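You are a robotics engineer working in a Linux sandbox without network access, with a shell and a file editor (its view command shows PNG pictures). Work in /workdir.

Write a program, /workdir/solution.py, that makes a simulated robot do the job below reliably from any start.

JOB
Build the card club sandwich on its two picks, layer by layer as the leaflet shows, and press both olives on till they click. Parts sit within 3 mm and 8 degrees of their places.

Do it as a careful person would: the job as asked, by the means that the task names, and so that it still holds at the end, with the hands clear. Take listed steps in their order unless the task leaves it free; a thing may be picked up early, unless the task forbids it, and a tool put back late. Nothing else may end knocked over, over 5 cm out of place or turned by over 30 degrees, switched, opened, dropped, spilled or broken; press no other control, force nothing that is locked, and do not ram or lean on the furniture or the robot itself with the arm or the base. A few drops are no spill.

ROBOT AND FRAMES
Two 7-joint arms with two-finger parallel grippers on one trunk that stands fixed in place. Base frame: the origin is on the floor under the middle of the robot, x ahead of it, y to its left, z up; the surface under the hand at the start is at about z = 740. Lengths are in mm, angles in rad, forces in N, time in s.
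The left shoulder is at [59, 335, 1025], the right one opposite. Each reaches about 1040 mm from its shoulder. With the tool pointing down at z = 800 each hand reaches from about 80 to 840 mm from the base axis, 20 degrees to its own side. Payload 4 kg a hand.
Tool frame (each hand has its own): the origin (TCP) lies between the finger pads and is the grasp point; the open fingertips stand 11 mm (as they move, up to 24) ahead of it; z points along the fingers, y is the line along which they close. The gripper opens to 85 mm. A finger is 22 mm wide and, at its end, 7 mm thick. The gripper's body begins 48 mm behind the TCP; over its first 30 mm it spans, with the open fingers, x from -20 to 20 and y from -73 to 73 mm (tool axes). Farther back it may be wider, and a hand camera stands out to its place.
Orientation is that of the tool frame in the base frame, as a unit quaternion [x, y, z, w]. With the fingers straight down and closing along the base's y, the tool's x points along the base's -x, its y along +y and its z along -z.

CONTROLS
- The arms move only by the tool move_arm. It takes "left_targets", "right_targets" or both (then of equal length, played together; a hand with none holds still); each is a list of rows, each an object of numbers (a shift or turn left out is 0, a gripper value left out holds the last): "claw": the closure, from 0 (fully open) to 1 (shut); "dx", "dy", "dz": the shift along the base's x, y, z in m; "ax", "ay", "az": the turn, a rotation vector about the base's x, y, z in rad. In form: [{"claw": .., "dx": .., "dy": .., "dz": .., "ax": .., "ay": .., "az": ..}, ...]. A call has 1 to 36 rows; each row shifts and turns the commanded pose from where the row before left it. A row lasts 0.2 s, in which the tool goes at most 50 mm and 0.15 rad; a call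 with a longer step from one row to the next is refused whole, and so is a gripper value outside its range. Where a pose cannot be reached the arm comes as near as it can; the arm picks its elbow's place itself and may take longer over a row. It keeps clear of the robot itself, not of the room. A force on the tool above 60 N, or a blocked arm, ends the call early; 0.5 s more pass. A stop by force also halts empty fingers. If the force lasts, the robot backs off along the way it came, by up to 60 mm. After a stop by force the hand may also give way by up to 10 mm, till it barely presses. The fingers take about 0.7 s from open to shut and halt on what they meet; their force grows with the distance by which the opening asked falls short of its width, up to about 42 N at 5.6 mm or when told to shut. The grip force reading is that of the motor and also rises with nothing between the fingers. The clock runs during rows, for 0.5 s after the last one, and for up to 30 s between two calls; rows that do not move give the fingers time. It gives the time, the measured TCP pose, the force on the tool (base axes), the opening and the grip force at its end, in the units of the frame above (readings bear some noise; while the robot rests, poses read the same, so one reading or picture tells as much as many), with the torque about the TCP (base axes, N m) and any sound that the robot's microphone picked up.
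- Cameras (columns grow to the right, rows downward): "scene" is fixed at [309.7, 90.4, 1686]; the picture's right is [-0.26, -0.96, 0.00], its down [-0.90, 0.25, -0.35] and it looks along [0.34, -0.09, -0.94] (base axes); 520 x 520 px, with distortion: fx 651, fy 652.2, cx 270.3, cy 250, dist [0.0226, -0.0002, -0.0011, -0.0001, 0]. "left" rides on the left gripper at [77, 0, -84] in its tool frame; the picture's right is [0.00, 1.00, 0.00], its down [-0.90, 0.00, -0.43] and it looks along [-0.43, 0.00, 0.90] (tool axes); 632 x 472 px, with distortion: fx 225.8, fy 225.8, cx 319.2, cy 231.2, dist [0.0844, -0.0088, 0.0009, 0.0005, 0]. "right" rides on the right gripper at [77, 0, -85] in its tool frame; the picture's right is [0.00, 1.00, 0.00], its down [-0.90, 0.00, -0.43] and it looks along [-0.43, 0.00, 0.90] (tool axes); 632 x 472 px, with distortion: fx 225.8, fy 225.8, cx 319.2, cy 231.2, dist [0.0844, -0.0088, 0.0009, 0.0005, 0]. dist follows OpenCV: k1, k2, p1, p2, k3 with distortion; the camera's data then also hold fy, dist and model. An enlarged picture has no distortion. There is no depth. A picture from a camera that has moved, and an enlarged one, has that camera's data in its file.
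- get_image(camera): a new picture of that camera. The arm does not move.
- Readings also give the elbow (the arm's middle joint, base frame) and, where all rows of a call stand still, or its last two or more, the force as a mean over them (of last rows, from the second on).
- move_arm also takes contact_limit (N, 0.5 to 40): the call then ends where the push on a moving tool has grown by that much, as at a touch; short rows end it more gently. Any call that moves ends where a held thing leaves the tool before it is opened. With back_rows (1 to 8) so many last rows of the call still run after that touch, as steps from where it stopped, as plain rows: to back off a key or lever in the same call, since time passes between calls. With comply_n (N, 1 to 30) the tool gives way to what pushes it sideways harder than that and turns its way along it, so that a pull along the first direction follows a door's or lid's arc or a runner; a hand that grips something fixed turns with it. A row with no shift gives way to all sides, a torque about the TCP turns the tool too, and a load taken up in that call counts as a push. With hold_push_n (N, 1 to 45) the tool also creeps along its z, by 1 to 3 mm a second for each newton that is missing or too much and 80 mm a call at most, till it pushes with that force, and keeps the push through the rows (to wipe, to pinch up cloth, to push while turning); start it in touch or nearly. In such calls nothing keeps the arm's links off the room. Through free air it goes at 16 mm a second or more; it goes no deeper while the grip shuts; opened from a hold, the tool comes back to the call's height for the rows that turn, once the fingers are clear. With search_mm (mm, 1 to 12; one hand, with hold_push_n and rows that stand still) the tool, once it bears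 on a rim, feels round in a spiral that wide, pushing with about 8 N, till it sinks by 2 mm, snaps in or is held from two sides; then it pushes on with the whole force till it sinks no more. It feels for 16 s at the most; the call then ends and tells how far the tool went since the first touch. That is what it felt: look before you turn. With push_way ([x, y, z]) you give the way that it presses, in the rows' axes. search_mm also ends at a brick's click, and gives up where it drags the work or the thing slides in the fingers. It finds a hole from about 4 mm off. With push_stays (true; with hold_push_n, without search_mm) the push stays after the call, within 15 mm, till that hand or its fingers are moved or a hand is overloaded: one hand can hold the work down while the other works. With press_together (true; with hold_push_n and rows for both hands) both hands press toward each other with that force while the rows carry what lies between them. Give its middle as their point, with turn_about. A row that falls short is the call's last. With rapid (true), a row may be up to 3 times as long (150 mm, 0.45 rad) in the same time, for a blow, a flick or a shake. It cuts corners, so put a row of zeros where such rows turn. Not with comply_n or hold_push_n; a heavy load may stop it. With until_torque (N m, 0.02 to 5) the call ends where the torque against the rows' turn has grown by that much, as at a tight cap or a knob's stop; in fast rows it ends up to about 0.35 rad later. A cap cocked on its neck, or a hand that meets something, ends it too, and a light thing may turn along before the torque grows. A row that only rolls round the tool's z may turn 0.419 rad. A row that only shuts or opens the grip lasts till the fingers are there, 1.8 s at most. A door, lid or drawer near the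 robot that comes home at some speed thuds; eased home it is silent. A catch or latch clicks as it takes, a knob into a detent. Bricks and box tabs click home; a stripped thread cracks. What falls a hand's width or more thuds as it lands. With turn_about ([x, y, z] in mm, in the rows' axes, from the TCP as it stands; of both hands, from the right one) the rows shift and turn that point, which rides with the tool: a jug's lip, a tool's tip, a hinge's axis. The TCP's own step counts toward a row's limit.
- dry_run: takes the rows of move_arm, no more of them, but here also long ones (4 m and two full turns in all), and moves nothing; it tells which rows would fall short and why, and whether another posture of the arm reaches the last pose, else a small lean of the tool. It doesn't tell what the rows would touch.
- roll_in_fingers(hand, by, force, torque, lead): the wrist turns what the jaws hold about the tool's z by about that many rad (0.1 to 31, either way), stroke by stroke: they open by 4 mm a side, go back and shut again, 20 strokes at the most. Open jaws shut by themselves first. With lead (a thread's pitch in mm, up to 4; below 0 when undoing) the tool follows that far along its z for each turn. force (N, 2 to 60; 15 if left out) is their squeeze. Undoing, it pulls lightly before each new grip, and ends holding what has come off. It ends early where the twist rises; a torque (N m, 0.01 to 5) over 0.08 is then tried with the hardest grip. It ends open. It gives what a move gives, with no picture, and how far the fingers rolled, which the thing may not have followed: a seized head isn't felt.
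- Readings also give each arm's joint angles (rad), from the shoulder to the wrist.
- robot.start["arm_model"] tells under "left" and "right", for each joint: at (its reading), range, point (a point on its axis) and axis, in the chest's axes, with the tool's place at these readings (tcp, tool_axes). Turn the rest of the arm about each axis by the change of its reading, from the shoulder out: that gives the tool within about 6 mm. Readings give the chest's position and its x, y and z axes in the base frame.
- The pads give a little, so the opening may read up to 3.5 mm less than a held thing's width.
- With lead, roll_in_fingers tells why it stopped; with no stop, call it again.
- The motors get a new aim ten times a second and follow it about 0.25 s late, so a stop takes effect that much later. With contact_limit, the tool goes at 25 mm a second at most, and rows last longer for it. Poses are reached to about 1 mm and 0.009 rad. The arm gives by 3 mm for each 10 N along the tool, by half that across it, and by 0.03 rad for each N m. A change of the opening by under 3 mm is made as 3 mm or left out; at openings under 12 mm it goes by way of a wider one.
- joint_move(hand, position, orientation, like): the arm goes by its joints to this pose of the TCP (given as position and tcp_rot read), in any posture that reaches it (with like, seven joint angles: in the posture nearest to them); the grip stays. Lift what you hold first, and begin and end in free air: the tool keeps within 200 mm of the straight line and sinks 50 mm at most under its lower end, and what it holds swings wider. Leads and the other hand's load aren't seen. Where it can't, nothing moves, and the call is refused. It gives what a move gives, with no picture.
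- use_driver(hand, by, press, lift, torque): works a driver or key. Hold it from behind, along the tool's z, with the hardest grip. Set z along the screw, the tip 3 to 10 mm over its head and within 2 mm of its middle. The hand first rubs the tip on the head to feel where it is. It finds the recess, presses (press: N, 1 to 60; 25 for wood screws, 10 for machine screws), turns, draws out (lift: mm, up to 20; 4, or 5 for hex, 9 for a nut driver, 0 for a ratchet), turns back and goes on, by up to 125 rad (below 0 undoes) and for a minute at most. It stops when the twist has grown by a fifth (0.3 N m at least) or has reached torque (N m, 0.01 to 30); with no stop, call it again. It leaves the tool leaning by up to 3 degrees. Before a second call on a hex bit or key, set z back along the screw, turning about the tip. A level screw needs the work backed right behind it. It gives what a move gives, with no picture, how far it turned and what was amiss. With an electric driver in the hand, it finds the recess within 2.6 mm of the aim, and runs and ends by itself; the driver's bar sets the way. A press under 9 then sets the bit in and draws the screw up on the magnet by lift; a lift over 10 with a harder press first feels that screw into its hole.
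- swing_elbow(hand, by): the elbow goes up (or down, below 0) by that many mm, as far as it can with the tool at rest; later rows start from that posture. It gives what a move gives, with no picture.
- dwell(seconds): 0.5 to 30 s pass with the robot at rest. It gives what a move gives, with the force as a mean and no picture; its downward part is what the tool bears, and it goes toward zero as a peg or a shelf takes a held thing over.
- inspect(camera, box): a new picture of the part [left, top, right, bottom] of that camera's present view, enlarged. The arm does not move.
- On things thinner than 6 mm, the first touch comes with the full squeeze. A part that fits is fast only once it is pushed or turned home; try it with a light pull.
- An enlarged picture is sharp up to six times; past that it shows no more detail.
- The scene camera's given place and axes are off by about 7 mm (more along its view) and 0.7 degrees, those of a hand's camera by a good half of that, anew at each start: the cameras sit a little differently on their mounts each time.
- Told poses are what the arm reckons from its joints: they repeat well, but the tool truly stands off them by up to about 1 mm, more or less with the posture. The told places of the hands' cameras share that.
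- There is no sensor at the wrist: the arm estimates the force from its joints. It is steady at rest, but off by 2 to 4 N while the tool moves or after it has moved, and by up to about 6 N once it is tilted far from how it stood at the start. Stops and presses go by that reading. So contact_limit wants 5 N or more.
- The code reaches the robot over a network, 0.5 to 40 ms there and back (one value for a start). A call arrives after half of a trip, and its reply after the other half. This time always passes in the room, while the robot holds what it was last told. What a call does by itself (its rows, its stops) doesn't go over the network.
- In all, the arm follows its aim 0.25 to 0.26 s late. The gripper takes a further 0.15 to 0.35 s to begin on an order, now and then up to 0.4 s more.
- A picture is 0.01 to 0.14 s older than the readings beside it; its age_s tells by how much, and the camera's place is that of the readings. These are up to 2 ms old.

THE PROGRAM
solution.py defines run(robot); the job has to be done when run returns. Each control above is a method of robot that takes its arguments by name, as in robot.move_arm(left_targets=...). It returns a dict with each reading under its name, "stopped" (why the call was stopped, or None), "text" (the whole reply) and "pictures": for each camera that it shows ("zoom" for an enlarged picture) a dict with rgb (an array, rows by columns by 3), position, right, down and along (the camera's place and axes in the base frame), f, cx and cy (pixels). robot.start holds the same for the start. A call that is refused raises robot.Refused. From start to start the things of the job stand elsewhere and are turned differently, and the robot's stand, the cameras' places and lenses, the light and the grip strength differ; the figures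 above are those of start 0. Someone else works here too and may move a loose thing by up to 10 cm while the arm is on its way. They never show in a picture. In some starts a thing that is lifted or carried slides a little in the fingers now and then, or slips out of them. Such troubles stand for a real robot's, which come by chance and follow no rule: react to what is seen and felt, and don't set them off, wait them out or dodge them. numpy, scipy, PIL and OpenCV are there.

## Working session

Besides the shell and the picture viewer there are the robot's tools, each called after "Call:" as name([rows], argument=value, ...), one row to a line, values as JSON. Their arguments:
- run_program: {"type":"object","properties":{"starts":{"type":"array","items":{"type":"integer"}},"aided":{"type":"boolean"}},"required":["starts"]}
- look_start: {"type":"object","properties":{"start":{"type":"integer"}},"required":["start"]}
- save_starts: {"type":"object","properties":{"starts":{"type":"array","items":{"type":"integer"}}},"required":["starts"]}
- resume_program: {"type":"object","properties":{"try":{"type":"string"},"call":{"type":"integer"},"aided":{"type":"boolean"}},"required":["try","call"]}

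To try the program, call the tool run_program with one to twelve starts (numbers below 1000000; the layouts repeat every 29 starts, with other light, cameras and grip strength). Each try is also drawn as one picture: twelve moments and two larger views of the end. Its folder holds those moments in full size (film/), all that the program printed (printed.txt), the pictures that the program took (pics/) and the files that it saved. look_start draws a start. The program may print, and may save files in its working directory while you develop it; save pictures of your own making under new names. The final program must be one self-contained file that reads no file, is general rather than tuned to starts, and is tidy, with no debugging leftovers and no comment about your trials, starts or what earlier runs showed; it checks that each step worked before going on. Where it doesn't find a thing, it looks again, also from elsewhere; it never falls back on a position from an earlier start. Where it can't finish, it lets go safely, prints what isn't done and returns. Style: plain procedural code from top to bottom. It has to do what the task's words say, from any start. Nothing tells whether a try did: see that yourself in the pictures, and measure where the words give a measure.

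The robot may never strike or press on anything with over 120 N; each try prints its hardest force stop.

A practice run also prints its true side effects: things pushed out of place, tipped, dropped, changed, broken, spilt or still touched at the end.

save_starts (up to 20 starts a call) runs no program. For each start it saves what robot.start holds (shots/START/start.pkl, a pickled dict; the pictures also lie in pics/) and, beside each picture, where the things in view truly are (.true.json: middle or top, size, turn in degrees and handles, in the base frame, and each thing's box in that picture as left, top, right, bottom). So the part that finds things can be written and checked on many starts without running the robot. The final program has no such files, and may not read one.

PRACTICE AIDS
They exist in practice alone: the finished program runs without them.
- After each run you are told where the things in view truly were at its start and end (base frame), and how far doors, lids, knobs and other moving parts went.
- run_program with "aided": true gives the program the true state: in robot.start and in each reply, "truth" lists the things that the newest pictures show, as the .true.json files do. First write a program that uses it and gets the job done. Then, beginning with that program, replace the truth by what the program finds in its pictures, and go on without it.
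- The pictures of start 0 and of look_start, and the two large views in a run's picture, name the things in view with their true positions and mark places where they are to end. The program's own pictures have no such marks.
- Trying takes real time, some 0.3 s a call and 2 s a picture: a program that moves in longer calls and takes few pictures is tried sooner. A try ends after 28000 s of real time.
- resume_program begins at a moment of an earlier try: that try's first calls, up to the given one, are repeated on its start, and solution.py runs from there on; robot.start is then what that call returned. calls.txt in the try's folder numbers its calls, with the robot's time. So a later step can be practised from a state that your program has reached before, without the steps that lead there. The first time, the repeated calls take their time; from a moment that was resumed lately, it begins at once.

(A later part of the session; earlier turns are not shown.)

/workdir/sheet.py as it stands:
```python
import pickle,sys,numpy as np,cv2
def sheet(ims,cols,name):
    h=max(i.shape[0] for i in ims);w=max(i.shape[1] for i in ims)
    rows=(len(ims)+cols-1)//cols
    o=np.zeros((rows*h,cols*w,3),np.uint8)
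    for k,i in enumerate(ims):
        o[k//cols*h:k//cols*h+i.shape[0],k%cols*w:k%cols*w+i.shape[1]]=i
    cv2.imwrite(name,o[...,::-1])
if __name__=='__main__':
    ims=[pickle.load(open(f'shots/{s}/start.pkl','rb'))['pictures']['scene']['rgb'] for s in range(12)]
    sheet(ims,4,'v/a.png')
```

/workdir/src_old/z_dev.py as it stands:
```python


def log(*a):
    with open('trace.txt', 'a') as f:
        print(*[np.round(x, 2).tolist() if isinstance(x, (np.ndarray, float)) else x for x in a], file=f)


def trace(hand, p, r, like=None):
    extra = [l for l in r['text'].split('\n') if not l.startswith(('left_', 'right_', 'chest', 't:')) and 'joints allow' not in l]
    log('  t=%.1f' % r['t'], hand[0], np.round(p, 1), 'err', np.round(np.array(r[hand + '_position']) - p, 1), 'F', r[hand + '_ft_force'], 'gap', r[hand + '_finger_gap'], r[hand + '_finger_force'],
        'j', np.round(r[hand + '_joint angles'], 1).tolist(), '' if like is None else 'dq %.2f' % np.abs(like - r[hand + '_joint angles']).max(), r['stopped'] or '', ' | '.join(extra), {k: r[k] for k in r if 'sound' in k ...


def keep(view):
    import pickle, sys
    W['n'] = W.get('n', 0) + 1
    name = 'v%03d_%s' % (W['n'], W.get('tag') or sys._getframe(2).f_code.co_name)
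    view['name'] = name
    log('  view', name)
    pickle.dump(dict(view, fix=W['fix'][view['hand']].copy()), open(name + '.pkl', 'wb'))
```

```bash
cd /workdir && cat src/d_plan.py
```

```text
# ---------------------------------------------------------------- planning

def ground(points):
    """The height of table, tray, board or stack under the points."""
    beyond = (np.abs(placed(invert(W['tray']), points)[..., :2]) - TRAY_OUT).max(-1)
    b = placed(invert(W['board']), points)[..., :2]
    return np.select([np.linalg.norm(b, axis=-1) < 35, (np.abs(b) < BOARD).all(-1), beyond > 0, beyond > -6],
                     [NAPKIN + W['stack'], NAPKIN, TABLE, RIM], FELT)


def headroom(pose, opening):
    corners = hand_corners(pose, opening)
    return np.min(corners[..., 2] - ground(corners))


def clutter(name, near, radius=220):
    """Points on all that stands about near, but for the named part."""
    tray, board = W['tray'], W['board']
    solids = [placed(tray, rectangle(TRAY_OUT - inset, 4)[0]) + UP * (RIM - FELT) for inset in (0, 6)]
    solids += [placed(board, rectangle(BOARD, 5)[0]), placed(board, revolve(((W['stack'] - 4, 33), (W['stack'] - 4, 20))))]
    shaft = revolve([(z, 2.5) for z in np.arange(PICK_TOP, W['stack'], -5)], 24)
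    solids += [placed(board, shaft + pick(side)) for side in (-1, 1)]
    solids += [placed(board, body(OLIVES[0]) + pick(side) + UP * OLIVE_REST) for side in W['topped']]
    solids += [revolve(((0, 18), (0, 9)), 6) + np.r_[p[:2], PEDESTAL] for p in W['pedestals'].values()]
    solids += [placed(pose, body(other)) for other, pose in W['parts'].items() if other != name]
    leaflet = max([tray[0][0] + TRAY_OUT[0] + 22] + [W['parts'][o][0][0] + 18 for o in OLIVES if o in W['parts']])
    solids += [np.array([(leaflet + 0.7 * z, near[1] + y, TABLE + z) for z in range(0, 260, 13) for y in range(-150, 151, 15)])]
    points = np.vstack(solids)
    return points[np.linalg.norm((points - near)[:, :2], axis=1) < radius]


def crowding(pose, opening, points):
    """A cost that grows as the hand comes close to the points."""
    mid, half = hand_boxes(opening)
    room = np.max(np.abs(placed(invert(pose), points)[:, None] - mid) - half, axis=2).min()
    return 6 * max(3 - room, 0) + 100 * (room < 0.3)


def effort(hand, poses, start):
    """A cost for going from the posture start through the poses, and the last posture."""
    cost = 0.0
    for pose in poses:
        q = posture(hand, pose)
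        if q is None:
            return np.inf, None
        cost += np.abs(q - start).max() + 0.1 * max(np.linalg.norm(arm_span(hand, pose)) - 700, 0)
        start = q
    return cost, start


def free_pick(hand):
    """The farther pick is topped first, so that its olive is not in the way."""
    return max((side for side in (-1, 1) if side not in W['topped']),
               key=lambda side: np.linalg.norm(placed(W['board'], pick(side)) - shoulder(hand)))


def seats(hand, name):
    """The poses, in the board's frame, in which the part may come to rest."""
    if name in OLIVES:
        return [(pick(free_pick(hand)) + UP * OLIVE_REST, spin(a)) for a in range(0, 360, 15)]
    return [(UP * (W['stack'] + height(name) / 2), spin(a)) for a in (0, 180)]


def over_seat(name, seat, grip, above):
    """The tool's pose with the part's underside that far above the picks' tips."""
    return chain(chain(W['board'], (np.r_[seat[0][:2], PICK_TOP + above + height(name) / 2], seat[1])), grip)


def release_pose(seat, grip, width):
    """The tool's pose with the part as near to its seat as the fingers allow, and how far off that is."""
    pose = chain(chain(W['board'], seat), grip)
    lift = max(2.0, 1 - headroom(pose, width))
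    return shifted(pose, UP * lift), lift


def outlook(hand, hover):
    """A pose near hover from which the camera sees the napkin past what the fingers hold."""
    lean = np.arctan2(hover[1][2, 0], -hover[1][2, 2])
    pose = aloft(hand, (hover[0], hover[1] @ turn([0, np.clip(lean, -0.5, 0.5) - lean, 0])))
    eye, ray = chain(pose, W['mount'][hand])[0], pose[1] @ (-0.26, 0, 0.97)
    return within_reach(hand, shifted(pose, W['board'][0] - eye - ray * (W['board'][0][2] - eye[2]) / ray[2]))


def choose_seat(hand, name, grip, width, start, points):
    """The cheapest seat for a part held with that grip (the tool's pose in the part's frame), and its cost."""
    best = (np.inf, None)
    if name in OLIVES and abs(grip[1][2, 1]) > 0.3:
        return best
    for seat in seats(hand, name):
        hover = over_seat(name, seat, grip, 10)
        cost, q = effort(hand, [hover], start)
        if cost >= best[0]:
            continue
        down, lift = release_pose(seat, grip, width)
        if lift < (6 if name in OLIVES else 14):
            cost += effort(hand, [down, outlook(hand, hover)], q)[0] + crowding(down, width + 8, points) + 0.5 * lift
            best = (cost, seat) if cost < best[0] else best
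    return best


def grasp_axes(name, R):
    """Tool axes that suit the part, each with a cost."""
    if name in LAYERS:
        return [(abs(tilt) * (0.7 if tilt < 0 else 0.9), R @ orient(hold, tilt))
                for hold in LAYERS[name]['holds'] for tilt in (0, -8, 8, -16, 16, -24, -32, -40)]
    found = []
    for yaw in range(0, 360, 15):
        for tilt in (0, -15, 15, -30, -45):
            for roll in (0, -14, 14):
                Q = orient(bearing(R[:, 2]) + yaw, tilt, roll)
                askew = abs(Q[:, 1] @ R[:, 2])
                found.append((0.05 * abs(tilt) + 0.5 * abs(roll) + (0 if askew < 0.1 else 12 if askew > 0.95 else 35), Q))
    return found


def grasps(name):
    """Ways to take the part, the cheapest first, as (cost, tool pose, the part's width between the pads)."""
    p, R = W['parts'][name]
    surface, found = body(name) @ R.T, []
    for cost, Q in grasp_axes(name, R):
        width = np.ptp(surface @ Q[:, 1])
        cost += 25 * sum(apart(Q, old) < 25 for old in W['failed'])
        for aside in (0.0, -5.0, 5.0):
            depth = 9.0 if name in OLIVES else height(name) / 2 + 2.5
            pose = p - Q @ (aside, 0, tip_z(width) - depth), Q
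            back = max(0.8 - min(headroom(pose, width), headroom(pose, width + 10)), 0) / max(-Q[2, 2], 0.3)
            bite = min(depth - back, 11 - abs(aside)) - 1 if name in OLIVES else depth - back + height(name) / 2
            if bite > 2:
                found.append((cost + 0.4 * abs(aside) + 6 * max(5.5 - bite, 0), shifted(pose, -back * Q[:, 2]), width))
    return sorted(found, key=lambda grasp: grasp[0])


def before_grasp(hand, pose):
    return within_reach(hand, shifted(pose, -32 * pose[1][:, 2]))


def stands_at(hand, pose):
    return np.linalg.norm(tool(hand)[0] - pose[0]) < 14 and apart(tool(hand)[1], pose[1]) < 14


def choose_grasp(name):
    """The best way to take the part, if it can be one from which it goes straight onto the picks."""
    part = W['parts'][name]
    here, there = clutter(name, part[0]), clutter(name, W['board'][0])
    best = (np.inf, None)
    for base, pose, width in grasps(name):
        if base > best[0]:
            break
        for hand in SIDE:
            look = before_grasp(hand, pose)
            cost, q = effort(hand, [look, pose], joints(hand))
            cost += base + 0.02 * np.linalg.norm(part[0] - shoulder(hand)) - 12 + 8 * (not stands_at(hand, look))
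            if cost >= best[0]:
                continue
            tight, opening = min((max(crowding(at, width + play, here) for at in (pose, look)) + extra, min(width + play, 85))
                                 for play, extra in ((13, 0), (7, 5)))
            if cost + tight < best[0]:
                cost += tight + min(choose_seat(hand, name, chain(invert(part), pose), width, q, there)[0], 60)
                best = (cost, dict(hand=hand, pose=pose, width=width, opening=opening)) if cost < best[0] else best
    log('  grasp', name, best[0], *([best[1]['hand'], best[1]['pose'], best[1]['width']] if best[1] else []))  #DEV
    return best[1]


def choose_spot(hand, name, grip, axes):
    """The tool's pose for laying the part on a free spot of the tray, an olive with its cap toward the arm."""
    points = clutter(name, W['tray'][0], 400)
    best = (np.inf, None)
    for spot in placed(W['tray'], np.array([(x, y, 0.0) for x in range(-90, 91, 20) for y in range(-280, 281, 20)])):
        room = np.linalg.norm((points - spot)[:, :2], axis=1).min()
        base = max(60 - room, 0) + 0.05 * np.linalg.norm(spot - shoulder(hand))
        if ground(spot) > FELT or room < np.abs(body(name)).max() + 8 or base >= best[0]:
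            continue
        for yaw in range(0, 360, 20):
            R = spin(yaw) @ axes @ grip[1].T
            pose = chain((spot + UP * (0.5 - (body(name) @ R[2]).min()), R), grip)
            pose = shifted(pose, UP * max(0.5 - headroom(pose, gap(hand)), 0))
            cost = base - 12 * (name in OLIVES) * (R[:, 2] @ heading(bearing(shoulder(hand) - spot)) - 1)
            if cost < best[0]:
                cost += effort(hand, [aloft(hand, pose), pose], joints(hand))[0] + crowding(pose, gap(hand) + 10, points)
                best = (cost, pose) if cost < best[0] else best
    return best[1]


def choose_press(name, cap):
    """The hand, and its axes, for pressing on the cap with shut fingertips, as upright as it can."""
    points, best = clutter(name, cap), (np.inf, None)
    for hand in SIDE:
        for tilt in range(0, -41, -5):
            for yaw in range(0, 360, 20):
                R = orient(yaw, tilt)
                pose = cap - R[:, 2] * tip_z(0), R
                cost = -tilt + 8 * (hand not in W['busy']) + effort(hand, [shifted(pose, UP * 12), pose], joints(hand))[0]
                if cost < best[0]:
                    cost += crowding(shifted(pose, UP * 2), 0, points)
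                    best = (cost, (hand, R)) if cost < best[0] else best
    return best[1]
```

```bash
cd /workdir && cat src/e_job.py src/z_dev.py off.py sub.py sh.py
```

```text
# ---------------------------------------------------------------- looking round

def begin(robot):
    W.update(reading=robot.start, busy=set(), mount={}, fix={}, lens={}, felt={}, parts={}, pedestals={},
             stack=BASE_THICK, topped=[], failed=[], asked=85.0)
    for hand in SIDE:
        pic = robot.start['pictures'][hand]
        W['mount'][hand] = chain(invert(tool(hand)), told_pose(pic))
        W['fix'][hand] = np.zeros(6)
        W['lens'][hand] = (pic['f'], pic['cx'], pic['cy']) + pic['rgb'].shape[:2]


def overlook(robot, hand, point, z=1010.0):
    """Takes the camera to look straight down near the point."""
    return travel(robot, hand, within_reach(hand, (np.array([np.clip(point[0] - 110, 430, 620), point[1], z]), orient(180, -25))))


def calibrate(robot, hand, first):
    """Finds how the camera sits on its mount from views of the napkin from several sides."""
    fits = [first]
    for lean, way, yaw in ((20, 0, 70), (20, 0, 180), (40, 55, 180), (40, -55, 180), (20, 0, 290)):
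        middle = W['board'][0]
        out = bearing(middle - shoulder(hand))
        R = turn(-heading(out + way + 90) * np.radians(lean)) @ orient(out + yaw * SIDE[hand])
        if travel(robot, hand, aloft(hand, (middle - R[:, 2] * (125 + lean), R))):
            fits.append(see_board(picture(robot, hand, middle, 80), lean=1.0))
    fits = [fit for fit in fits if fit['good']]

    def misses(x):
        off = [((project(f['view'], placed((x[6:9], spin(x[9])), f['points']), x[:6]) - f['marks']) * f['across']).sum(1)[f['hit']]
               for f in fits]
        return np.concatenate(off + [x[:3] / 4, x[3:6] / 0.007])

    start = np.r_[np.zeros(6), W['board'][0], bearing(W['board'][1][:, 0])]
    result = least_squares(misses, start, x_scale=np.repeat([1, 0.005, 1], [3, 3, 4]))
    log('calibrated', hand, len(fits), result.x[:3], np.degrees(result.x[3:6]), result.x[6:], result.fun.std())  #DEV
    if len(fits) < 5 or result.fun.std() > 1.2:
        return False
    W['fix'][hand], W['board'] = result.x[:6], (result.x[6:9], spin(result.x[9]))
    return True


def get_bearings(robot, hand):
    """Finds tray and board with this hand's camera and calibrates it."""
    for y in (0.0, -40.0, 150.0, -150.0):
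        middle = np.array([660.0, y - 40 + 60 * SIDE[hand], FELT])
        if not overlook(robot, hand, middle, 1050.0):
            continue
        view = picture(robot, hand, middle, 1000)
        if see_tray(view) and see_board(view, lean=1.0)['good']:
            fit = see_board(picture(robot, hand, W['board'][0], 80), lean=1.0)
            if fit['good'] and calibrate(robot, hand, fit):
                return True
    return False


def likely_poses(view, name, point):
    """Where the part seems to be: about the point on the table, or caught on the stack."""
    levels = [(np.r_[point[:2], PEDESTAL], 250)]
    if W['failed']:
        levels += [(W['board'][0] + UP * z, 50) for z in np.arange(PICK_TOP + 3, W['stack'], -18).tolist() + [W['stack'] + 3]]
    if name in LAYERS:
        return [pose for p, half in levels for pose in spot_layer(view, name, (p, np.eye(3)), half)]
    return [(p, np.eye(3)) for near, half in levels for p in spot_olives(view, near, half)]


def is_other_olive(name, point):
    others = [pose[0] for other, pose in W['parts'].items() if other in OLIVES and other != name]
    others += [placed(W['board'], pick(side) + UP * OLIVE_REST) for side in W['topped']]
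    return name in OLIVES and any(np.linalg.norm(point - p) < 13 for p in others)


def survey(robot, point, names):
    """Looks down on the point and notes the tray, the board and those of the named parts that show."""
    hand = 'left' if point[1] > -30 else 'right'
    if not overlook(robot, hand, point):
        return
    view = picture(robot, hand, np.r_[point[:2], FELT], 200)
    if not fit_tray(view, W['tray']):
        see_tray(picture(robot, hand, point, 1000))
    see_board(view)
    for name in names:
        for near in likely_poses(view, name, point):
            if near[0][0] > W['tray'][0][0] + TRAY_OUT[0] + 80 or is_other_olive(name, near[0]):
                continue
            pose = see_loose(picture(robot, hand, near[0], 45), name, near)
            if pose and not is_other_olive(name, pose[0]):
                W['parts'][name] = pose
                log('found', name, pose)  #DEV
                break


def find(robot, names, first=()):
    """Looks from above, place after place, till the named parts are all known."""
    around = [(0, 170), (0, -170), (0, 0), (-170, -150), (-170, 150), (-40, -400), (-40, 400), (60, -100), (60, 100)]
    for point in list(first) + list(placed(W['tray'], np.array([(x, y, 0.0) for x, y in around]))):
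        missing = [name for name in names if name not in W['parts']]
        if missing:
            survey(robot, point, missing)
    return all(name in W['parts'] for name in names)


def find_board(robot, hand):
    """Looks for the board from above, with the hand that is at work."""
    for dy in (0, 120, -120):
        point = W['board'][0] + (0, dy, 0)
        if overlook(robot, hand, point) and see_board(picture(robot, hand, point, 200))['good']:
            return True
    return False


# ---------------------------------------------------------------- handling the parts

def holding(hand):
    return gap(hand) > W['asked'] + 2.5


def let_go(robot, hand):
    claw(robot, hand, gap(hand) + 9)
    rise(robot, hand)


def lose(name, point):
    """Forgets where the part is, but for the place to look first."""
    W['parts'].pop(name, None)
    W['last seen'] = point


def take(robot, name):
    """Takes the part after a close look; gives the hand and its pose in the part's frame, or None."""
    plan = choose_grasp(name)
    for _ in range(4):
        if plan is None:
            break
        hand, near = plan['hand'], W['parts'][name]
        rise(robot, hand)
        claw(robot, hand, plan['opening'])
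        if not travel(robot, hand, before_grasp(hand, plan['pose'])):
            W['failed'].append(plan['pose'][1])
            break
        pose = see_loose(picture(robot, hand, near[0], 28 if name in OLIVES else 55), name, near)
        if pose is None:
            break
        W['parts'][name] = pose
        plan = choose_grasp(name)
        if plan is None or plan['hand'] != hand or not stands_at(hand, before_grasp(hand, plan['pose'])):
            continue
        if abs(gap(hand) - plan['opening']) > 3:
            claw(robot, hand, plan['opening'])
        move(robot, hand, shifted(plan['pose'], -18 * plan['pose'][1][:, 2]), 8, contact_limit=8)
        move(robot, hand, plan['pose'], 5, contact_limit=8)
        if np.linalg.norm(tool(hand)[0] - plan['pose'][0]) < 3:
            W['asked'] = 0.0 if name in OLIVES else plan['width'] - 6
            claw(robot, hand, W['asked'])
            if holding(hand) and gap(hand) < plan['width'] + 5:
                p, R = tool(hand)
                return hand, chain(invert(shifted(pose, R[:, 1] * (R[:, 1] @ (p - pose[0])))), (p, R))
            claw(robot, hand, plan['opening'])
        W['failed'].append(plan['pose'][1])
        move(robot, hand, before_grasp(hand, plan['pose']))
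        break
    lose(name, W['parts'][name][0])
    return None


def measure_grip(robot, hand, name, grip):
    """The grip as the camera shows it, or None, and the picture."""
    near = chain(tool(hand), invert(grip))
    view = picture(robot, hand, near[0], 25 if name in OLIVES else 58)
    pose = see_held_olive(view, near) if name in OLIVES else see_layer(view, name, near, 20)
    log('  held', name, *([chain(invert(tool(hand)), pose), 'change', (pose[0] - near[0]) @ tool(hand)[1], apart(pose[1], near[1])] if pose else ['NOT SEEN']))  #DEV
    return pose and chain(invert(pose), tool(hand)), view


def held_solid(hand, name, grip):
    return placed(chain(tool(hand), invert(grip)), body(name) * 1.05)


def board_stayed(view, hand, name, grip, seat):
    """Corrects the board's place from just above the picks; False if it is no longer there."""
    solids = [held_solid(hand, name, grip)]
    if name in OLIVES:
        fit = refine(view, lambda eye: pick_edges(np.sign(seat[0][0]), eye), W['board'], (1, 1, 0.5, 0.01, 0.01, 0.01), (2, 1, 0.6), solids)
        if share(fit, least=20) > 0.6:
            W['board'] = fit['pose'][0], W['board'][1]
    else:
        fit = fit_board(view, W['board'], solids)
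    return fit['seen'].sum() < 15 or share(fit) > 0.45


def set_down(robot, hand, name, grip, axes):
    """Lays the part on the tray, to be taken anew."""
    pose = choose_spot(hand, name, grip, axes)
    log('set down', name, pose)  #DEV
    if pose and travel(robot, hand, shifted(pose, UP * 12)):
        move(robot, hand, pose, 3, contact_limit=6)
    elif holding(hand):
        p, R = tool(hand)
        move(robot, hand, (np.r_[p[:2], FELT + 20], R), 4, contact_limit=6)
    W['parts'][name] = chain(tool(hand), invert(grip))
    let_go(robot, hand)


def slide_on(robot, hand, name, grip, seat):
    """Lowers the part over the tips, sees that it went on straight, and lets it go on its seat."""
    if not (move(robot, hand, over_seat(name, seat, grip, 2.5), 3, contact_limit=6) and
            move(robot, hand, over_seat(name, seat, grip, -6.5), 2, contact_limit=6)):
        return False
    pose = chain(tool(hand), invert(grip))
    if not see_threaded(picture(robot, hand, pose[0], 25 if name in OLIVES else 50), name, pose):
        return False
    move(robot, hand, release_pose(seat, grip, gap(hand))[0], 4, contact_limit=6)
    let_go(robot, hand)
    return True


def thread(robot, name, hand, grip):
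    """Carries the held part to the board and threads it on; gives its seat, or None if it is not there."""
    axes, looked = tool(hand)[1], False
    del W['parts'][name]
    rise(robot, hand)
    for _ in range(10):
        if not holding(hand):
            break
        grip = measure_grip(robot, hand, name, grip)[0] or grip
        cost, seat = choose_seat(hand, name, grip, gap(hand), joints(hand), clutter(name, W['board'][0]))
        log('  seat', name, cost, seat)  #DEV
        if cost > 100:
            break
        board = W['board']
        if not travel(robot, hand, outlook(hand, over_seat(name, seat, grip, 10))):
            continue
        if not see_board(picture(robot, hand, board[0], 85), [held_solid(hand, name, grip)])['good']:
            if not looked and holding(hand):
                looked = find_board(robot, hand)
                continue
        looked = False
        if np.linalg.norm(W['board'][0] - board[0]) > 12 or apart(W['board'][1], board[1]) > 8:
            continue
        hover = over_seat(name, seat, grip, 10)
        if not (move(robot, hand, hover, 10, contact_limit=8) if name in LAYERS else travel(robot, hand, hover)):
            continue
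        seen, view = measure_grip(robot, hand, name, grip)
        if seen and board_stayed(view, hand, name, seen, seat):
            grip = seen
            if np.linalg.norm(over_seat(name, seat, grip, 10)[0] - hover[0]) < 8 and slide_on(robot, hand, name, grip, seat):
                return seat
        if holding(hand):
            move(robot, hand, shifted(hover, UP * 8), 5)
    if holding(hand):
        set_down(robot, hand, name, grip, axes)
    else:
        log('LOST', name)  #DEV
        W['failed'].append(-axes)
        lose(name, tool(hand)[0])
        rise(robot, hand)
    return None


def seat_taken(name):
    """The seat on which the part was last seen, or None."""
    p, R = chain(invert(W['board']), W['parts'][name])
    if name in OLIVES:
        seat = pick(np.sign(p[0])) + UP * OLIVE_REST, R
        return seat if np.linalg.norm((p - seat[0]) * (1, 1, 0.4)) < 5 and R[2, 2] > 0.9 else None
    return next((seat for seat in seats(None, name) if np.linalg.norm(p - seat[0]) < 3.5 and apart(R, seat[1]) < 7), None)


def press(robot, name, side):
    """Presses the olive on that pick with the shut fingertips till it clicks."""
    for limit in (24, 24, 32, 40):
        board = W['board']
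        rest = lambda: placed(W['board'], pick(side) + UP * OLIVE_REST)
        plan = choose_press(name, rest() + UP * 12)
        if plan is None:
            return False
        hand, R = plan
        at = lambda above: (rest() + UP * (12 + above) - R[:, 2] * tip_z(0), R)
        rise(robot, hand)
        claw(robot, hand, 0)
        if not travel(robot, hand, outlook(hand, at(35))):
            continue
        if not see_board(picture(robot, hand, board[0], 85))['good']:
            find_board(robot, hand)
        if np.linalg.norm(W['board'][0] - board[0]) > 12 or tool(hand)[0][2] > 980:
            continue
        if not see_threaded(picture(robot, hand, rest(), 28), name, (rest(), np.eye(3))):
            return False
        if move(robot, hand, at(12), 10, contact_limit=8) and move(robot, hand, at(3), 3, contact_limit=8):
            move(robot, hand, at(-1.3 * limit), 2, contact_limit=limit)
            clicked = any(sound in W['reading']['text'] for sound in ('snap', 'click'))
            move(robot, hand, at(limit), 6)
            if clicked:
                return True
    return False


def add_part(robot, name):
    """Gets one layer or olive onto the picks, whatever happens to it on the way."""
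    W['failed'], W['last seen'] = [], W['board'][0]
    for _ in range(12):
        log('==', name, _)  #DEV
        if not find(robot, [name], [W['last seen']]):
            return False
        seat = seat_taken(name)
        if seat is None:
            held = take(robot, name)
            seat = held and thread(robot, name, *held)
            if seat is None:
                continue
            pose = chain(W['board'], seat)
            done = name in OLIVES or see_threaded(picture(robot, held[0], pose[0], 50), name, pose)
        else:
            done = True
        lose(name, W['board'][0])
        if done and name in LAYERS:
            W['stack'] += height(name)
            return True
        if done and press(robot, name, np.sign(seat[0][0])):
            W['topped'].append(np.sign(seat[0][0]))
            return True
        W['failed'].append(-np.eye(3))
    return False


def run(robot):
    begin(robot)
    for hand in SIDE:
        park(robot, hand)
    left = list(LAYERS) + list(OLIVES)
    if get_bearings(robot, 'right') and get_bearings(robot, 'left'):
        find(robot, left)
        W['pedestals'] = {name: pose[0] for name, pose in W['parts'].items() if name in LAYERS}
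        while left and add_part(robot, left[0]):
            left.pop(0)
    for hand in list(W['busy']):
        park(robot, hand)
    print('Not done: ' + ', '.join(left) if left else 'The sandwich is built and both olives have clicked.')


import sys, pickle


def fmt(x):
    if isinstance(x, tuple) and len(x) == 2 and isinstance(x[1], np.ndarray) and x[1].shape == (3, 3):
        return '%s yaw %.1f z %s' % (np.round(x[0], 1).tolist(), bearing(x[1][:, 0]), np.round(x[1][:, 2], 2).tolist())
    return np.round(x, 2).tolist() if isinstance(x, (np.ndarray, float)) else x


def log(*a):
    if W.get('echo'):
        print(*map(fmt, a))
    else:
        with open('trace.txt', 'a') as f:
            print(*map(fmt, a), file=f)


def trace(hand, p, r, like=None):
    extra = [l for l in r['text'].split('\n') if not l.startswith(('left_', 'right_', 'chest', 't:')) and 'joints allow' not in l]
    log('  t=%.1f' % r['t'], sys._getframe(1).f_code.co_name, hand[0], np.round(p, 1), 'err', np.round(np.array(r[hand + '_position']) - p, 1), 'F', r[hand + '_ft_force'], 'gap', r[hand + '_finger_gap'], r[hand + '_finger_force'],
        '' if like is None else 'j %s dq %.2f' % (np.round(r[hand + '_joint angles'], 1).tolist(), np.abs(like - r[hand + '_joint angles']).max()), 'STOP ' + str(r['stopped']) if r['stopped'] else '', ' | '.join(extra))


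def keep(view, pic):
    W['n'] = W.get('n', 0) + 1
    name = 'v%03d_%s' % (W['n'], sys._getframe(2).f_code.co_name)
    view['name'] = name
    log('  view', name)
    state = {k: W[k] for k in W if k != 'reading'}
    state['reading'] = {k: v for k, v in W['reading'].items() if k not in ('pictures', 'arm_model', 'truth')}
    pickle.dump(dict(view, rgb=cv2.imencode('.png', pic['rgb'])[1], W=state), open(name + '.pkl', 'wb'))


def note(fit, guess):
    view = fit['view']
    im = view.setdefault('overlay', (255 * (view['rgb'] / 255) ** 0.8).astype(np.uint8))
    px = project(view, placed(fit['pose'], fit['points']))
    for q, s, h in zip(px, fit['seen'], fit['hit']):
        if s:
            cv2.circle(im, tuple(int(a) for a in np.round(q * 16)), 24, (0, 255, 255) if h else (255, 0, 255), -1, cv2.LINE_AA, 4)
    if not W.get('echo'):
        cv2.imwrite(view['name'] + '.jpg', im[..., ::-1])
    log('    fit', sys._getframe(2).f_code.co_name, fit['pose'], 'moved', fit['pose'][0] - guess[0], 'hit', int(fit['hit'].sum()), '/', int(fit['seen'].sum()))
import pickle,glob,sys,os
exec(''.join(open(f).read() for f in sorted(glob.glob('/workdir/src/*.py'))))
from sheet import sheet
def load(f):
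    v=pickle.load(open(f,'rb'))
    if 'W' in v:
        W.clear();W.update(v.pop('W'));v['rgb']=cv2.imdecode(v['rgb'],1)
    else:
        W.setdefault('fix',{})[v['hand']]=v['fix'];v['fingers']=hand_corners(v['tool'],v['gap'])[:7]
    W['echo']=True
    v['rgb']=cv2.GaussianBlur(v['rgb'].astype(np.float32),(0,0),0.9)
    return v
def show(vs,cols=3,sc=0.75):
    ims=[]
    for v in vs:
        i=cv2.resize(v.get('overlay',v['rgb']).astype(np.uint8),None,fx=sc,fy=sc,interpolation=cv2.INTER_AREA)
        cv2.putText(i,v['name'],(3,12),0,0.4,(255,255,0),1);ims.append(i)
    sheet(ims,cols,'v/a.png')
def sub(f,a,b):
    f='/workdir/src/'+[x for x in __import__('os').listdir('/workdir/src') if x.startswith(f)][0]
    s=open(f).read(); assert s.count(a)>=1,(f,a); open(f,'w').write(s.replace(a,b))
import sys,cv2,numpy as np
from sheet import sheet
cols=int(sys.argv[1]); sc=float(sys.argv[2])
ims=[]
for f in sys.argv[3:]:
    i=cv2.imread(f)[...,::-1].copy()
    if sc!=1: i=cv2.resize(i,None,fx=sc,fy=sc,interpolation=cv2.INTER_AREA if sc<1 else cv2.INTER_CUBIC)
    cv2.putText(i,f.split('/')[-1][:-4],(3,14),0,0.5,(255,255,0),1)
    ims.append(i)
sheet(ims,cols,'v/a.png')
```

```bash
cd /workdir && ls runs/013_start16 && cut -c1-220 runs/013_start16/trace.txt | head -80; cat runs/013_start16/printed.txt | head -20
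```

```text
calls.txt
film
film.png
pics
printed.txt
solution.py
trace.txt
v001_get_bearings.jpg
v001_get_bearings.pkl
v002_get_bearings.jpg
v002_get_bearings.pkl
v003_calibrate.jpg
v003_calibrate.pkl
v004_calibrate.jpg
v004_calibrate.pkl
v005_calibrate.jpg
v005_calibrate.pkl
v006_calibrate.jpg
v006_calibrate.pkl
v007_calibrate.jpg
v007_calibrate.pkl
v008_get_bearings.jpg
v008_get_bearings.pkl
v009_get_bearings.jpg
v009_get_bearings.pkl
v010_calibrate.jpg
v010_calibrate.pkl
v011_calibrate.jpg
v011_calibrate.pkl
v012_calibrate.jpg
v012_calibrate.pkl
v013_calibrate.jpg
v013_calibrate.pkl
v014_calibrate.jpg
v014_calibrate.pkl
v015_get_bearings.jpg
v015_get_bearings.pkl
v016_get_bearings.jpg
v016_get_bearings.pkl
v017_calibrate.jpg
v017_calibrate.pkl
v018_calibrate.jpg
v018_calibrate.pkl
v019_calibrate.jpg
v019_calibrate.pkl
v020_calibrate.jpg
v020_calibrate.pkl
v021_calibrate.jpg
v021_calibrate.pkl
v022_get_bearings.jpg
v022_get_bearings.pkl
v023_get_bearings.jpg
v023_get_bearings.pkl
v024_calibrate.jpg
v024_calibrate.pkl
v025_calibrate.jpg
v025_calibrate.pkl
v026_calibrate.jpg
v026_calibrate.pkl
v027_calibrate.jpg
v027_calibrate.pkl
v028_calibrate.jpg
v028_calibrate.pkl
  t=7.2 hop l [430.0, 470.0, 1000.0] err [-0.2, -0.3, 0.1] F [-0.4, 1.6, 1.7] gap 85.2 0.0 j [-0.4, 0.3, 0.0, 1.7, -0.0, 1.2, 0.4] dq 0.01  
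  t=14.0 hop r [430.0, -470.0, 1000.0] err [-0.4, -0.1, -0.4] F [1.0, 0.8, -0.2] gap 85.2 0.1 j [-0.3, 0.3, 0.0, 1.7, -0.0, 1.2, 0.4] dq 0.05  
  t=17.8 hop r [550.0, -100.0, 1050.0] err [-0.2, 0.5, -0.3] F [0.0, 1.6, -1.4] gap 85.2 0.0 j [0.5, 0.3, -0.0, 1.6, 0.3, 0.9, -0.7] dq 0.04  
  view v001_get_bearings
    fit fit_tray [646.3, 7.8, 743.5] yaw -0.4 z [0.0, -0.0, 1.0] moved [-0.69, -1.19, -1.55] hit 176 / 176
    fit fit_board [626.9, -10.4, 762.8] yaw 95.7 z [0.0, -0.01, 1.0] moved [-0.22, 1.0, -0.19] hit 143 / 173
  view v002_get_bearings
    fit fit_board [625.8, -11.1, 762.1] yaw 95.7 z [0.0, -0.01, 1.0] moved [0.34, 0.31, -0.86] hit 143 / 176
  t=28.2 hop r [582.8, -35.7, 898.4] err [0.0, -0.0, -0.1] F [0.7, 2.4, -0.2] gap 85.2 0.0 j [0.5, 0.6, 0.0, 1.6, -0.0, 0.6, 2.0] dq 0.04  
  view v003_calibrate
    fit fit_board [629.9, -14.7, 763.7] yaw 5.8 z [0.0, -0.01, 1.0] moved [-0.43, -0.12, 0.71] hit 163 / 163
  t=35.5 hop r [586.6, -39.0, 900.0] err [-0.6, 0.2, -0.3] F [-0.3, 1.3, -0.1] gap 85.2 0.0 j [0.5, 0.6, -0.0, 1.6, 0.0, 0.6, 0.0] dq 0.02  
  view v004_calibrate
    fit fit_board [627.2, -11.0, 762.3] yaw 95.7 z [0.0, -0.0, 1.0] moved [0.1, 0.37, -0.74] hit 145 / 177
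  t=38.5 hop r [583.8, -93.8, 885.4] err [-0.2, 0.0, -0.3] F [1.2, 0.3, -0.3] gap 85.2 0.0 j [0.2, 0.7, -0.0, 1.5, -0.4, 0.8, 0.5] dq 0.02  
  t=40.7 hop r [617.4, -116.6, 898.5] err [-0.5, 0.4, -0.2] F [-0.4, 0.5, -1.7] gap 85.2 0.1 j [0.0, 0.8, -0.0, 1.5, -0.8, 1.0, 1.0] dq 0.02  
  view v005_calibrate
    fit fit_board [627.3, -10.0, 760.2] yaw 95.8 z [0.0, -0.0, 1.0] moved [-1.44, 1.43, -2.83] hit 129 / 160
  t=43.9 hop r [534.6, -90.8, 888.0] err [0.0, 0.3, 0.4] F [0.4, 0.6, -0.1] gap 85.2 0.0 j [0.2, 0.7, -0.0, 1.4, -0.4, 1.1, 0.5] dq 0.09  
  t=45.9 hop r [503.9, -84.1, 871.9] err [0.2, -0.3, -0.2] F [1.0, 0.8, -0.5] gap 85.2 0.1 j [0.5, 0.7, 0.0, 1.4, -0.0, 1.1, 0.0] dq 0.10  
  t=48.0 hop r [515.9, -52.5, 888.0] err [-0.3, 0.3, 0.4] F [0.0, 1.2, 0.4] gap 85.2 0.0 j [0.7, 0.7, -0.0, 1.4, 0.4, 1.1, -0.4] dq 0.09  
  t=50.2 hop r [531.3, 35.2, 898.5] err [-0.0, 0.5, -0.6] F [0.9, 1.7, -0.9] gap 85.2 0.1 j [1.0, 0.8, 0.0, 1.5, 0.8, 1.0, -1.0] dq 0.02  
  view v006_calibrate
    fit fit_board [626.5, -11.2, 764.0] yaw 95.8 z [-0.0, -0.0, 1.0] moved [-0.61, 0.21, 0.96] hit 123 / 158
  t=54.5 hop r [583.4, -35.8, 900.2] err [0.4, -0.3, -0.2] F [0.0, 2.9, -0.8] gap 85.2 0.0 j [0.5, 0.6, 0.0, 1.6, -0.0, 0.6, -1.9] dq 0.03  
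  view v007_calibrate
    fit fit_board [622.1, -7.1, 761.5] yaw 95.7 z [0.0, -0.0, 1.0] moved [-0.19, 1.05, -1.45] hit 130 / 158
calibrated right 6 [-51.21, 8.93, -73.89] [0.45, 8.12, 1.67] [631.67, -8.59, 757.69, 84.47] 48.39
  t=59.8 hop r [550.0, -140.0, 1050.0] err [0.0, 0.1, 0.1] F [-0.2, 2.5, -0.4] gap 85.2 0.1 j [0.5, 0.3, -0.0, 1.6, 0.3, 0.9, -0.6] dq 0.03  
  view v008_get_bearings
    fit fit_tray [647.1, 7.8, 744.2] yaw -0.5 z [0.0, -0.01, 1.0] moved [0.11, -1.22, -0.8] hit 176 / 176
    fit fit_board [628.6, -20.0, 763.4] yaw 5.7 z [0.0, -0.0, 1.0] moved [-0.9, -0.62, 0.4] hit 170 / 170
  view v009_get_bearings
    fit fit_board [626.2, -10.9, 762.4] yaw 95.7 z [0.0, -0.01, 1.0] moved [-0.16, 0.48, -0.64] hit 142 / 172
  t=69.9 hop r [583.1, -35.5, 898.6] err [-0.1, 0.1, -0.0] F [-0.1, 1.9, -0.5] gap 85.2 0.0 j [0.5, 0.6, 0.0, 1.6, -0.0, 0.6, 1.9] dq 0.03  
  view v010_calibrate
    fit fit_board [628.7, -5.2, 763.9] yaw 95.8 z [0.0, -0.01, 1.0] moved [-0.8, -0.21, 0.88] hit 120 / 158
  t=77.2 hop r [585.8, -30.1, 900.1] err [-0.3, 0.2, -0.0] F [-0.2, 2.0, -2.0] gap 85.2 0.0 j [0.5, 0.6, 0.0, 1.6, -0.0, 0.6, 0.0] dq 0.03  
  view v011_calibrate
    fit fit_board [628.0, -20.6, 762.1] yaw 5.7 z [-0.0, -0.0, 1.0] moved [0.06, 0.41, -0.9] hit 179 / 179
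  t=80.3 hop r [583.8, -93.9, 885.5] err [0.2, 0.3, -0.3] F [-0.8, 1.2, -0.8] gap 85.2 0.0 j [0.2, 0.7, -0.0, 1.5, -0.4, 0.8, 0.5] dq 0.02  
  t=82.5 hop r [616.7, -126.1, 898.5] err [0.3, 0.4, 0.3] F [-0.7, 1.4, -1.8] gap 85.2 0.1 j [0.0, 0.8, -0.0, 1.5, -0.8, 1.0, 1.0] dq 0.02  
  view v012_calibrate
    fit fit_board [628.1, -19.5, 760.4] yaw 5.8 z [0.0, -0.0, 1.0] moved [-1.37, 1.47, -2.63] hit 156 / 156
  t=85.8 hop r [535.2, -99.4, 887.9] err [0.2, -0.2, -0.3] F [0.6, -0.2, -1.2] gap 85.2 0.0 j [0.2, 0.7, -0.0, 1.4, -0.4, 1.1, 0.5] dq 0.09  
  t=87.7 hop r [504.2, -92.4, 872.0] err [-0.3, -0.1, -0.1] F [0.2, -0.3, -0.7] gap 85.2 0.0 j [0.5, 0.7, 0.0, 1.4, -0.0, 1.1, 0.0] dq 0.10  
  t=89.8 hop r [516.4, -61.0, 888.1] err [-0.3, 0.2, 0.3] F [0.0, 1.4, -1.3] gap 85.2 0.1 j [0.7, 0.7, -0.0, 1.5, 0.4, 1.1, -0.5] dq 0.08  
  t=92.1 hop r [532.8, 26.9, 898.5] err [-0.1, 0.2, 0.2] F [-0.2, 0.5, -1.3] gap 85.2 0.0 j [1.0, 0.8, 0.0, 1.5, 0.8, 1.0, -1.0] dq 0.01  
  view v013_calibrate
    fit fit_board [627.8, -21.0, 764.1] yaw 5.8 z [-0.0, -0.0, 1.0] moved [-0.16, 1.66, 1.13] hit 155 / 155
  t=96.3 hop r [584.3, -44.9, 900.4] err [-0.1, 0.3, 0.0] F [-0.9, 2.5, -1.7] gap 85.2 0.1 j [0.5, 0.6, 0.0, 1.6, -0.0, 0.6, -1.9] dq 0.04  
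  view v014_calibrate
    fit fit_board [622.0, -7.0, 761.5] yaw 95.7 z [0.0, -0.0, 1.0] moved [0.51, 1.26, -1.5] hit 127 / 158
calibrated right 6 [-53.95, -125.29, -92.69] [-19.29, 9.11, 15.76] [634.97, -14.3, 757.33, 26.95] 65.14
  t=100.7 hop r [550.0, 50.0, 1050.0] err [-0.1, 0.1, 0.2] F [0.4, 1.3, -2.1] gap 85.2 0.0 j [0.8, 0.5, 0.0, 1.2, 0.3, 1.1, -0.9] dq 0.01  
  view v015_get_bearings
    fit fit_tray [645.0, 8.3, 743.4] yaw -0.5 z [0.0, -0.0, 1.0] moved [1.02, -0.66, -1.56] hit 176 / 176
    fit fit_board [626.5, -20.2, 761.8] yaw 5.7 z [-0.0, 0.0, 1.0] moved [0.72, 0.22, -1.19] hit 171 / 171
  view v016_get_bearings
    fit fit_board [625.6, -20.7, 761.9] yaw 5.7 z [0.0, -0.0, 1.0] moved [-0.26, -0.2, -1.1] hit 176 / 176
  t=111.7 hop r [582.2, -44.7, 898.2] err [0.0, 0.4, -0.4] F [-0.7, 0.9, -1.2] gap 85.2 0.1 j [0.5, 0.6, 0.0, 1.6, -0.0, 0.6, 2.0] dq 0.03  
  view v017_calibrate
    fit fit_board [630.0, -14.4, 763.7] yaw 5.8 z [0.0, -0.01, 1.0] moved [-0.58, -0.38, 0.74] hit 161 / 161
  t=118.9 hop r [586.8, -38.7, 900.0] err [-0.1, 0.1, 0.0] F [-1.3, 1.8, -1.9] gap 85.2 0.0 j [0.5, 0.6, -0.0, 1.6, 0.0, 0.6, 0.0] dq 0.01  
  view v018_calibrate
    fit fit_board [627.2, -11.1, 762.1] yaw 95.7 z [0.0, -0.0, 1.0] moved [-0.19, -0.23, -0.95] hit 145 / 178
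  t=122.0 hop r [584.4, -93.7, 885.4] err [-0.3, 0.3, 0.3] F [-0.3, 2.3, -1.0] gap 85.2 0.1 j [0.2, 0.7, -0.0, 1.5, -0.4, 0.8, 0.5] dq 0.03  
  t=124.2 hop r [617.4, -116.7, 898.5] err [0.1, -0.1, 0.1] F [-0.9, 2.2, -0.7] gap 85.2 0.2 j [0.0, 0.8, -0.0, 1.5, -0.8, 1.0, 1.0] dq 0.02  
  view v019_calibrate
    fit fit_board [628.1, -19.4, 760.3] yaw 5.8 z [0.0, -0.0, 1.0] moved [-0.92, 1.08, -2.69] hit 154 / 154
  t=127.4 hop r [535.0, -92.9, 887.9] err [-0.7, -0.0, -0.2] F [0.7, 0.6, -0.6] gap 85.2 0.1 j [0.2, 0.7, -0.0, 1.4, -0.4, 1.1, 0.4] dq 0.08  
  t=129.3 hop r [503.9, -87.9, 872.0] err [-0.2, 0.0, -0.2] F [0.3, 1.4, 0.3] gap 85.2 0.0 j [0.5, 0.7, 0.0, 1.4, -0.0, 1.1, 0.0] dq 0.10  
  t=131.4 hop r [516.0, -58.6, 888.1] err [0.1, -0.4, 0.5] F [1.6, 1.2, -0.8] gap 85.2 0.1 j [0.7, 0.7, -0.0, 1.4, 0.4, 1.1, -0.5] dq 0.08  
  t=133.7 hop r [532.8, 27.1, 898.5] err [0.0, -0.1, -0.1] F [-0.9, 2.6, -1.6] gap 85.2 0.0 j [1.0, 0.8, 0.0, 1.5, 0.8, 1.0, -1.0] dq 0.02  
  view v020_calibrate
    fit fit_board [627.7, -20.8, 764.3] yaw 5.8 z [-0.0, -0.0, 1.0] moved [0.26, 1.27, 1.27] hit 157 / 157
  t=137.9 hop r [584.3, -44.8, 900.5] err [0.1, -0.5, 0.2] F [0.2, 2.6, -1.9] gap 85.2 0.0 j [0.5, 0.6, 0.0, 1.6, -0.0, 0.6, -1.9] dq 0.03  
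  view v021_calibrate
    fit fit_board [622.2, -6.8, 761.5] yaw 95.8 z [0.0, -0.0, 1.0] moved [-0.38, 0.91, -1.5] hit 122 / 155
calibrated right 6 [88.93, 27.04, -106.28] [2.8, -14.02, 0.24] [635.77, -6.56, 752.17, 20.98] 57.13
Not done: lettuce, tomato, onion, pale toast, ham, cheese, seeded toast, first olive, second olive
```

```bash
cd /workdir && python3 sh.py 3 0.8 runs/013_start16/v00{1,2,3,4,5,7}*.jpg
```

```text
(no output)
```

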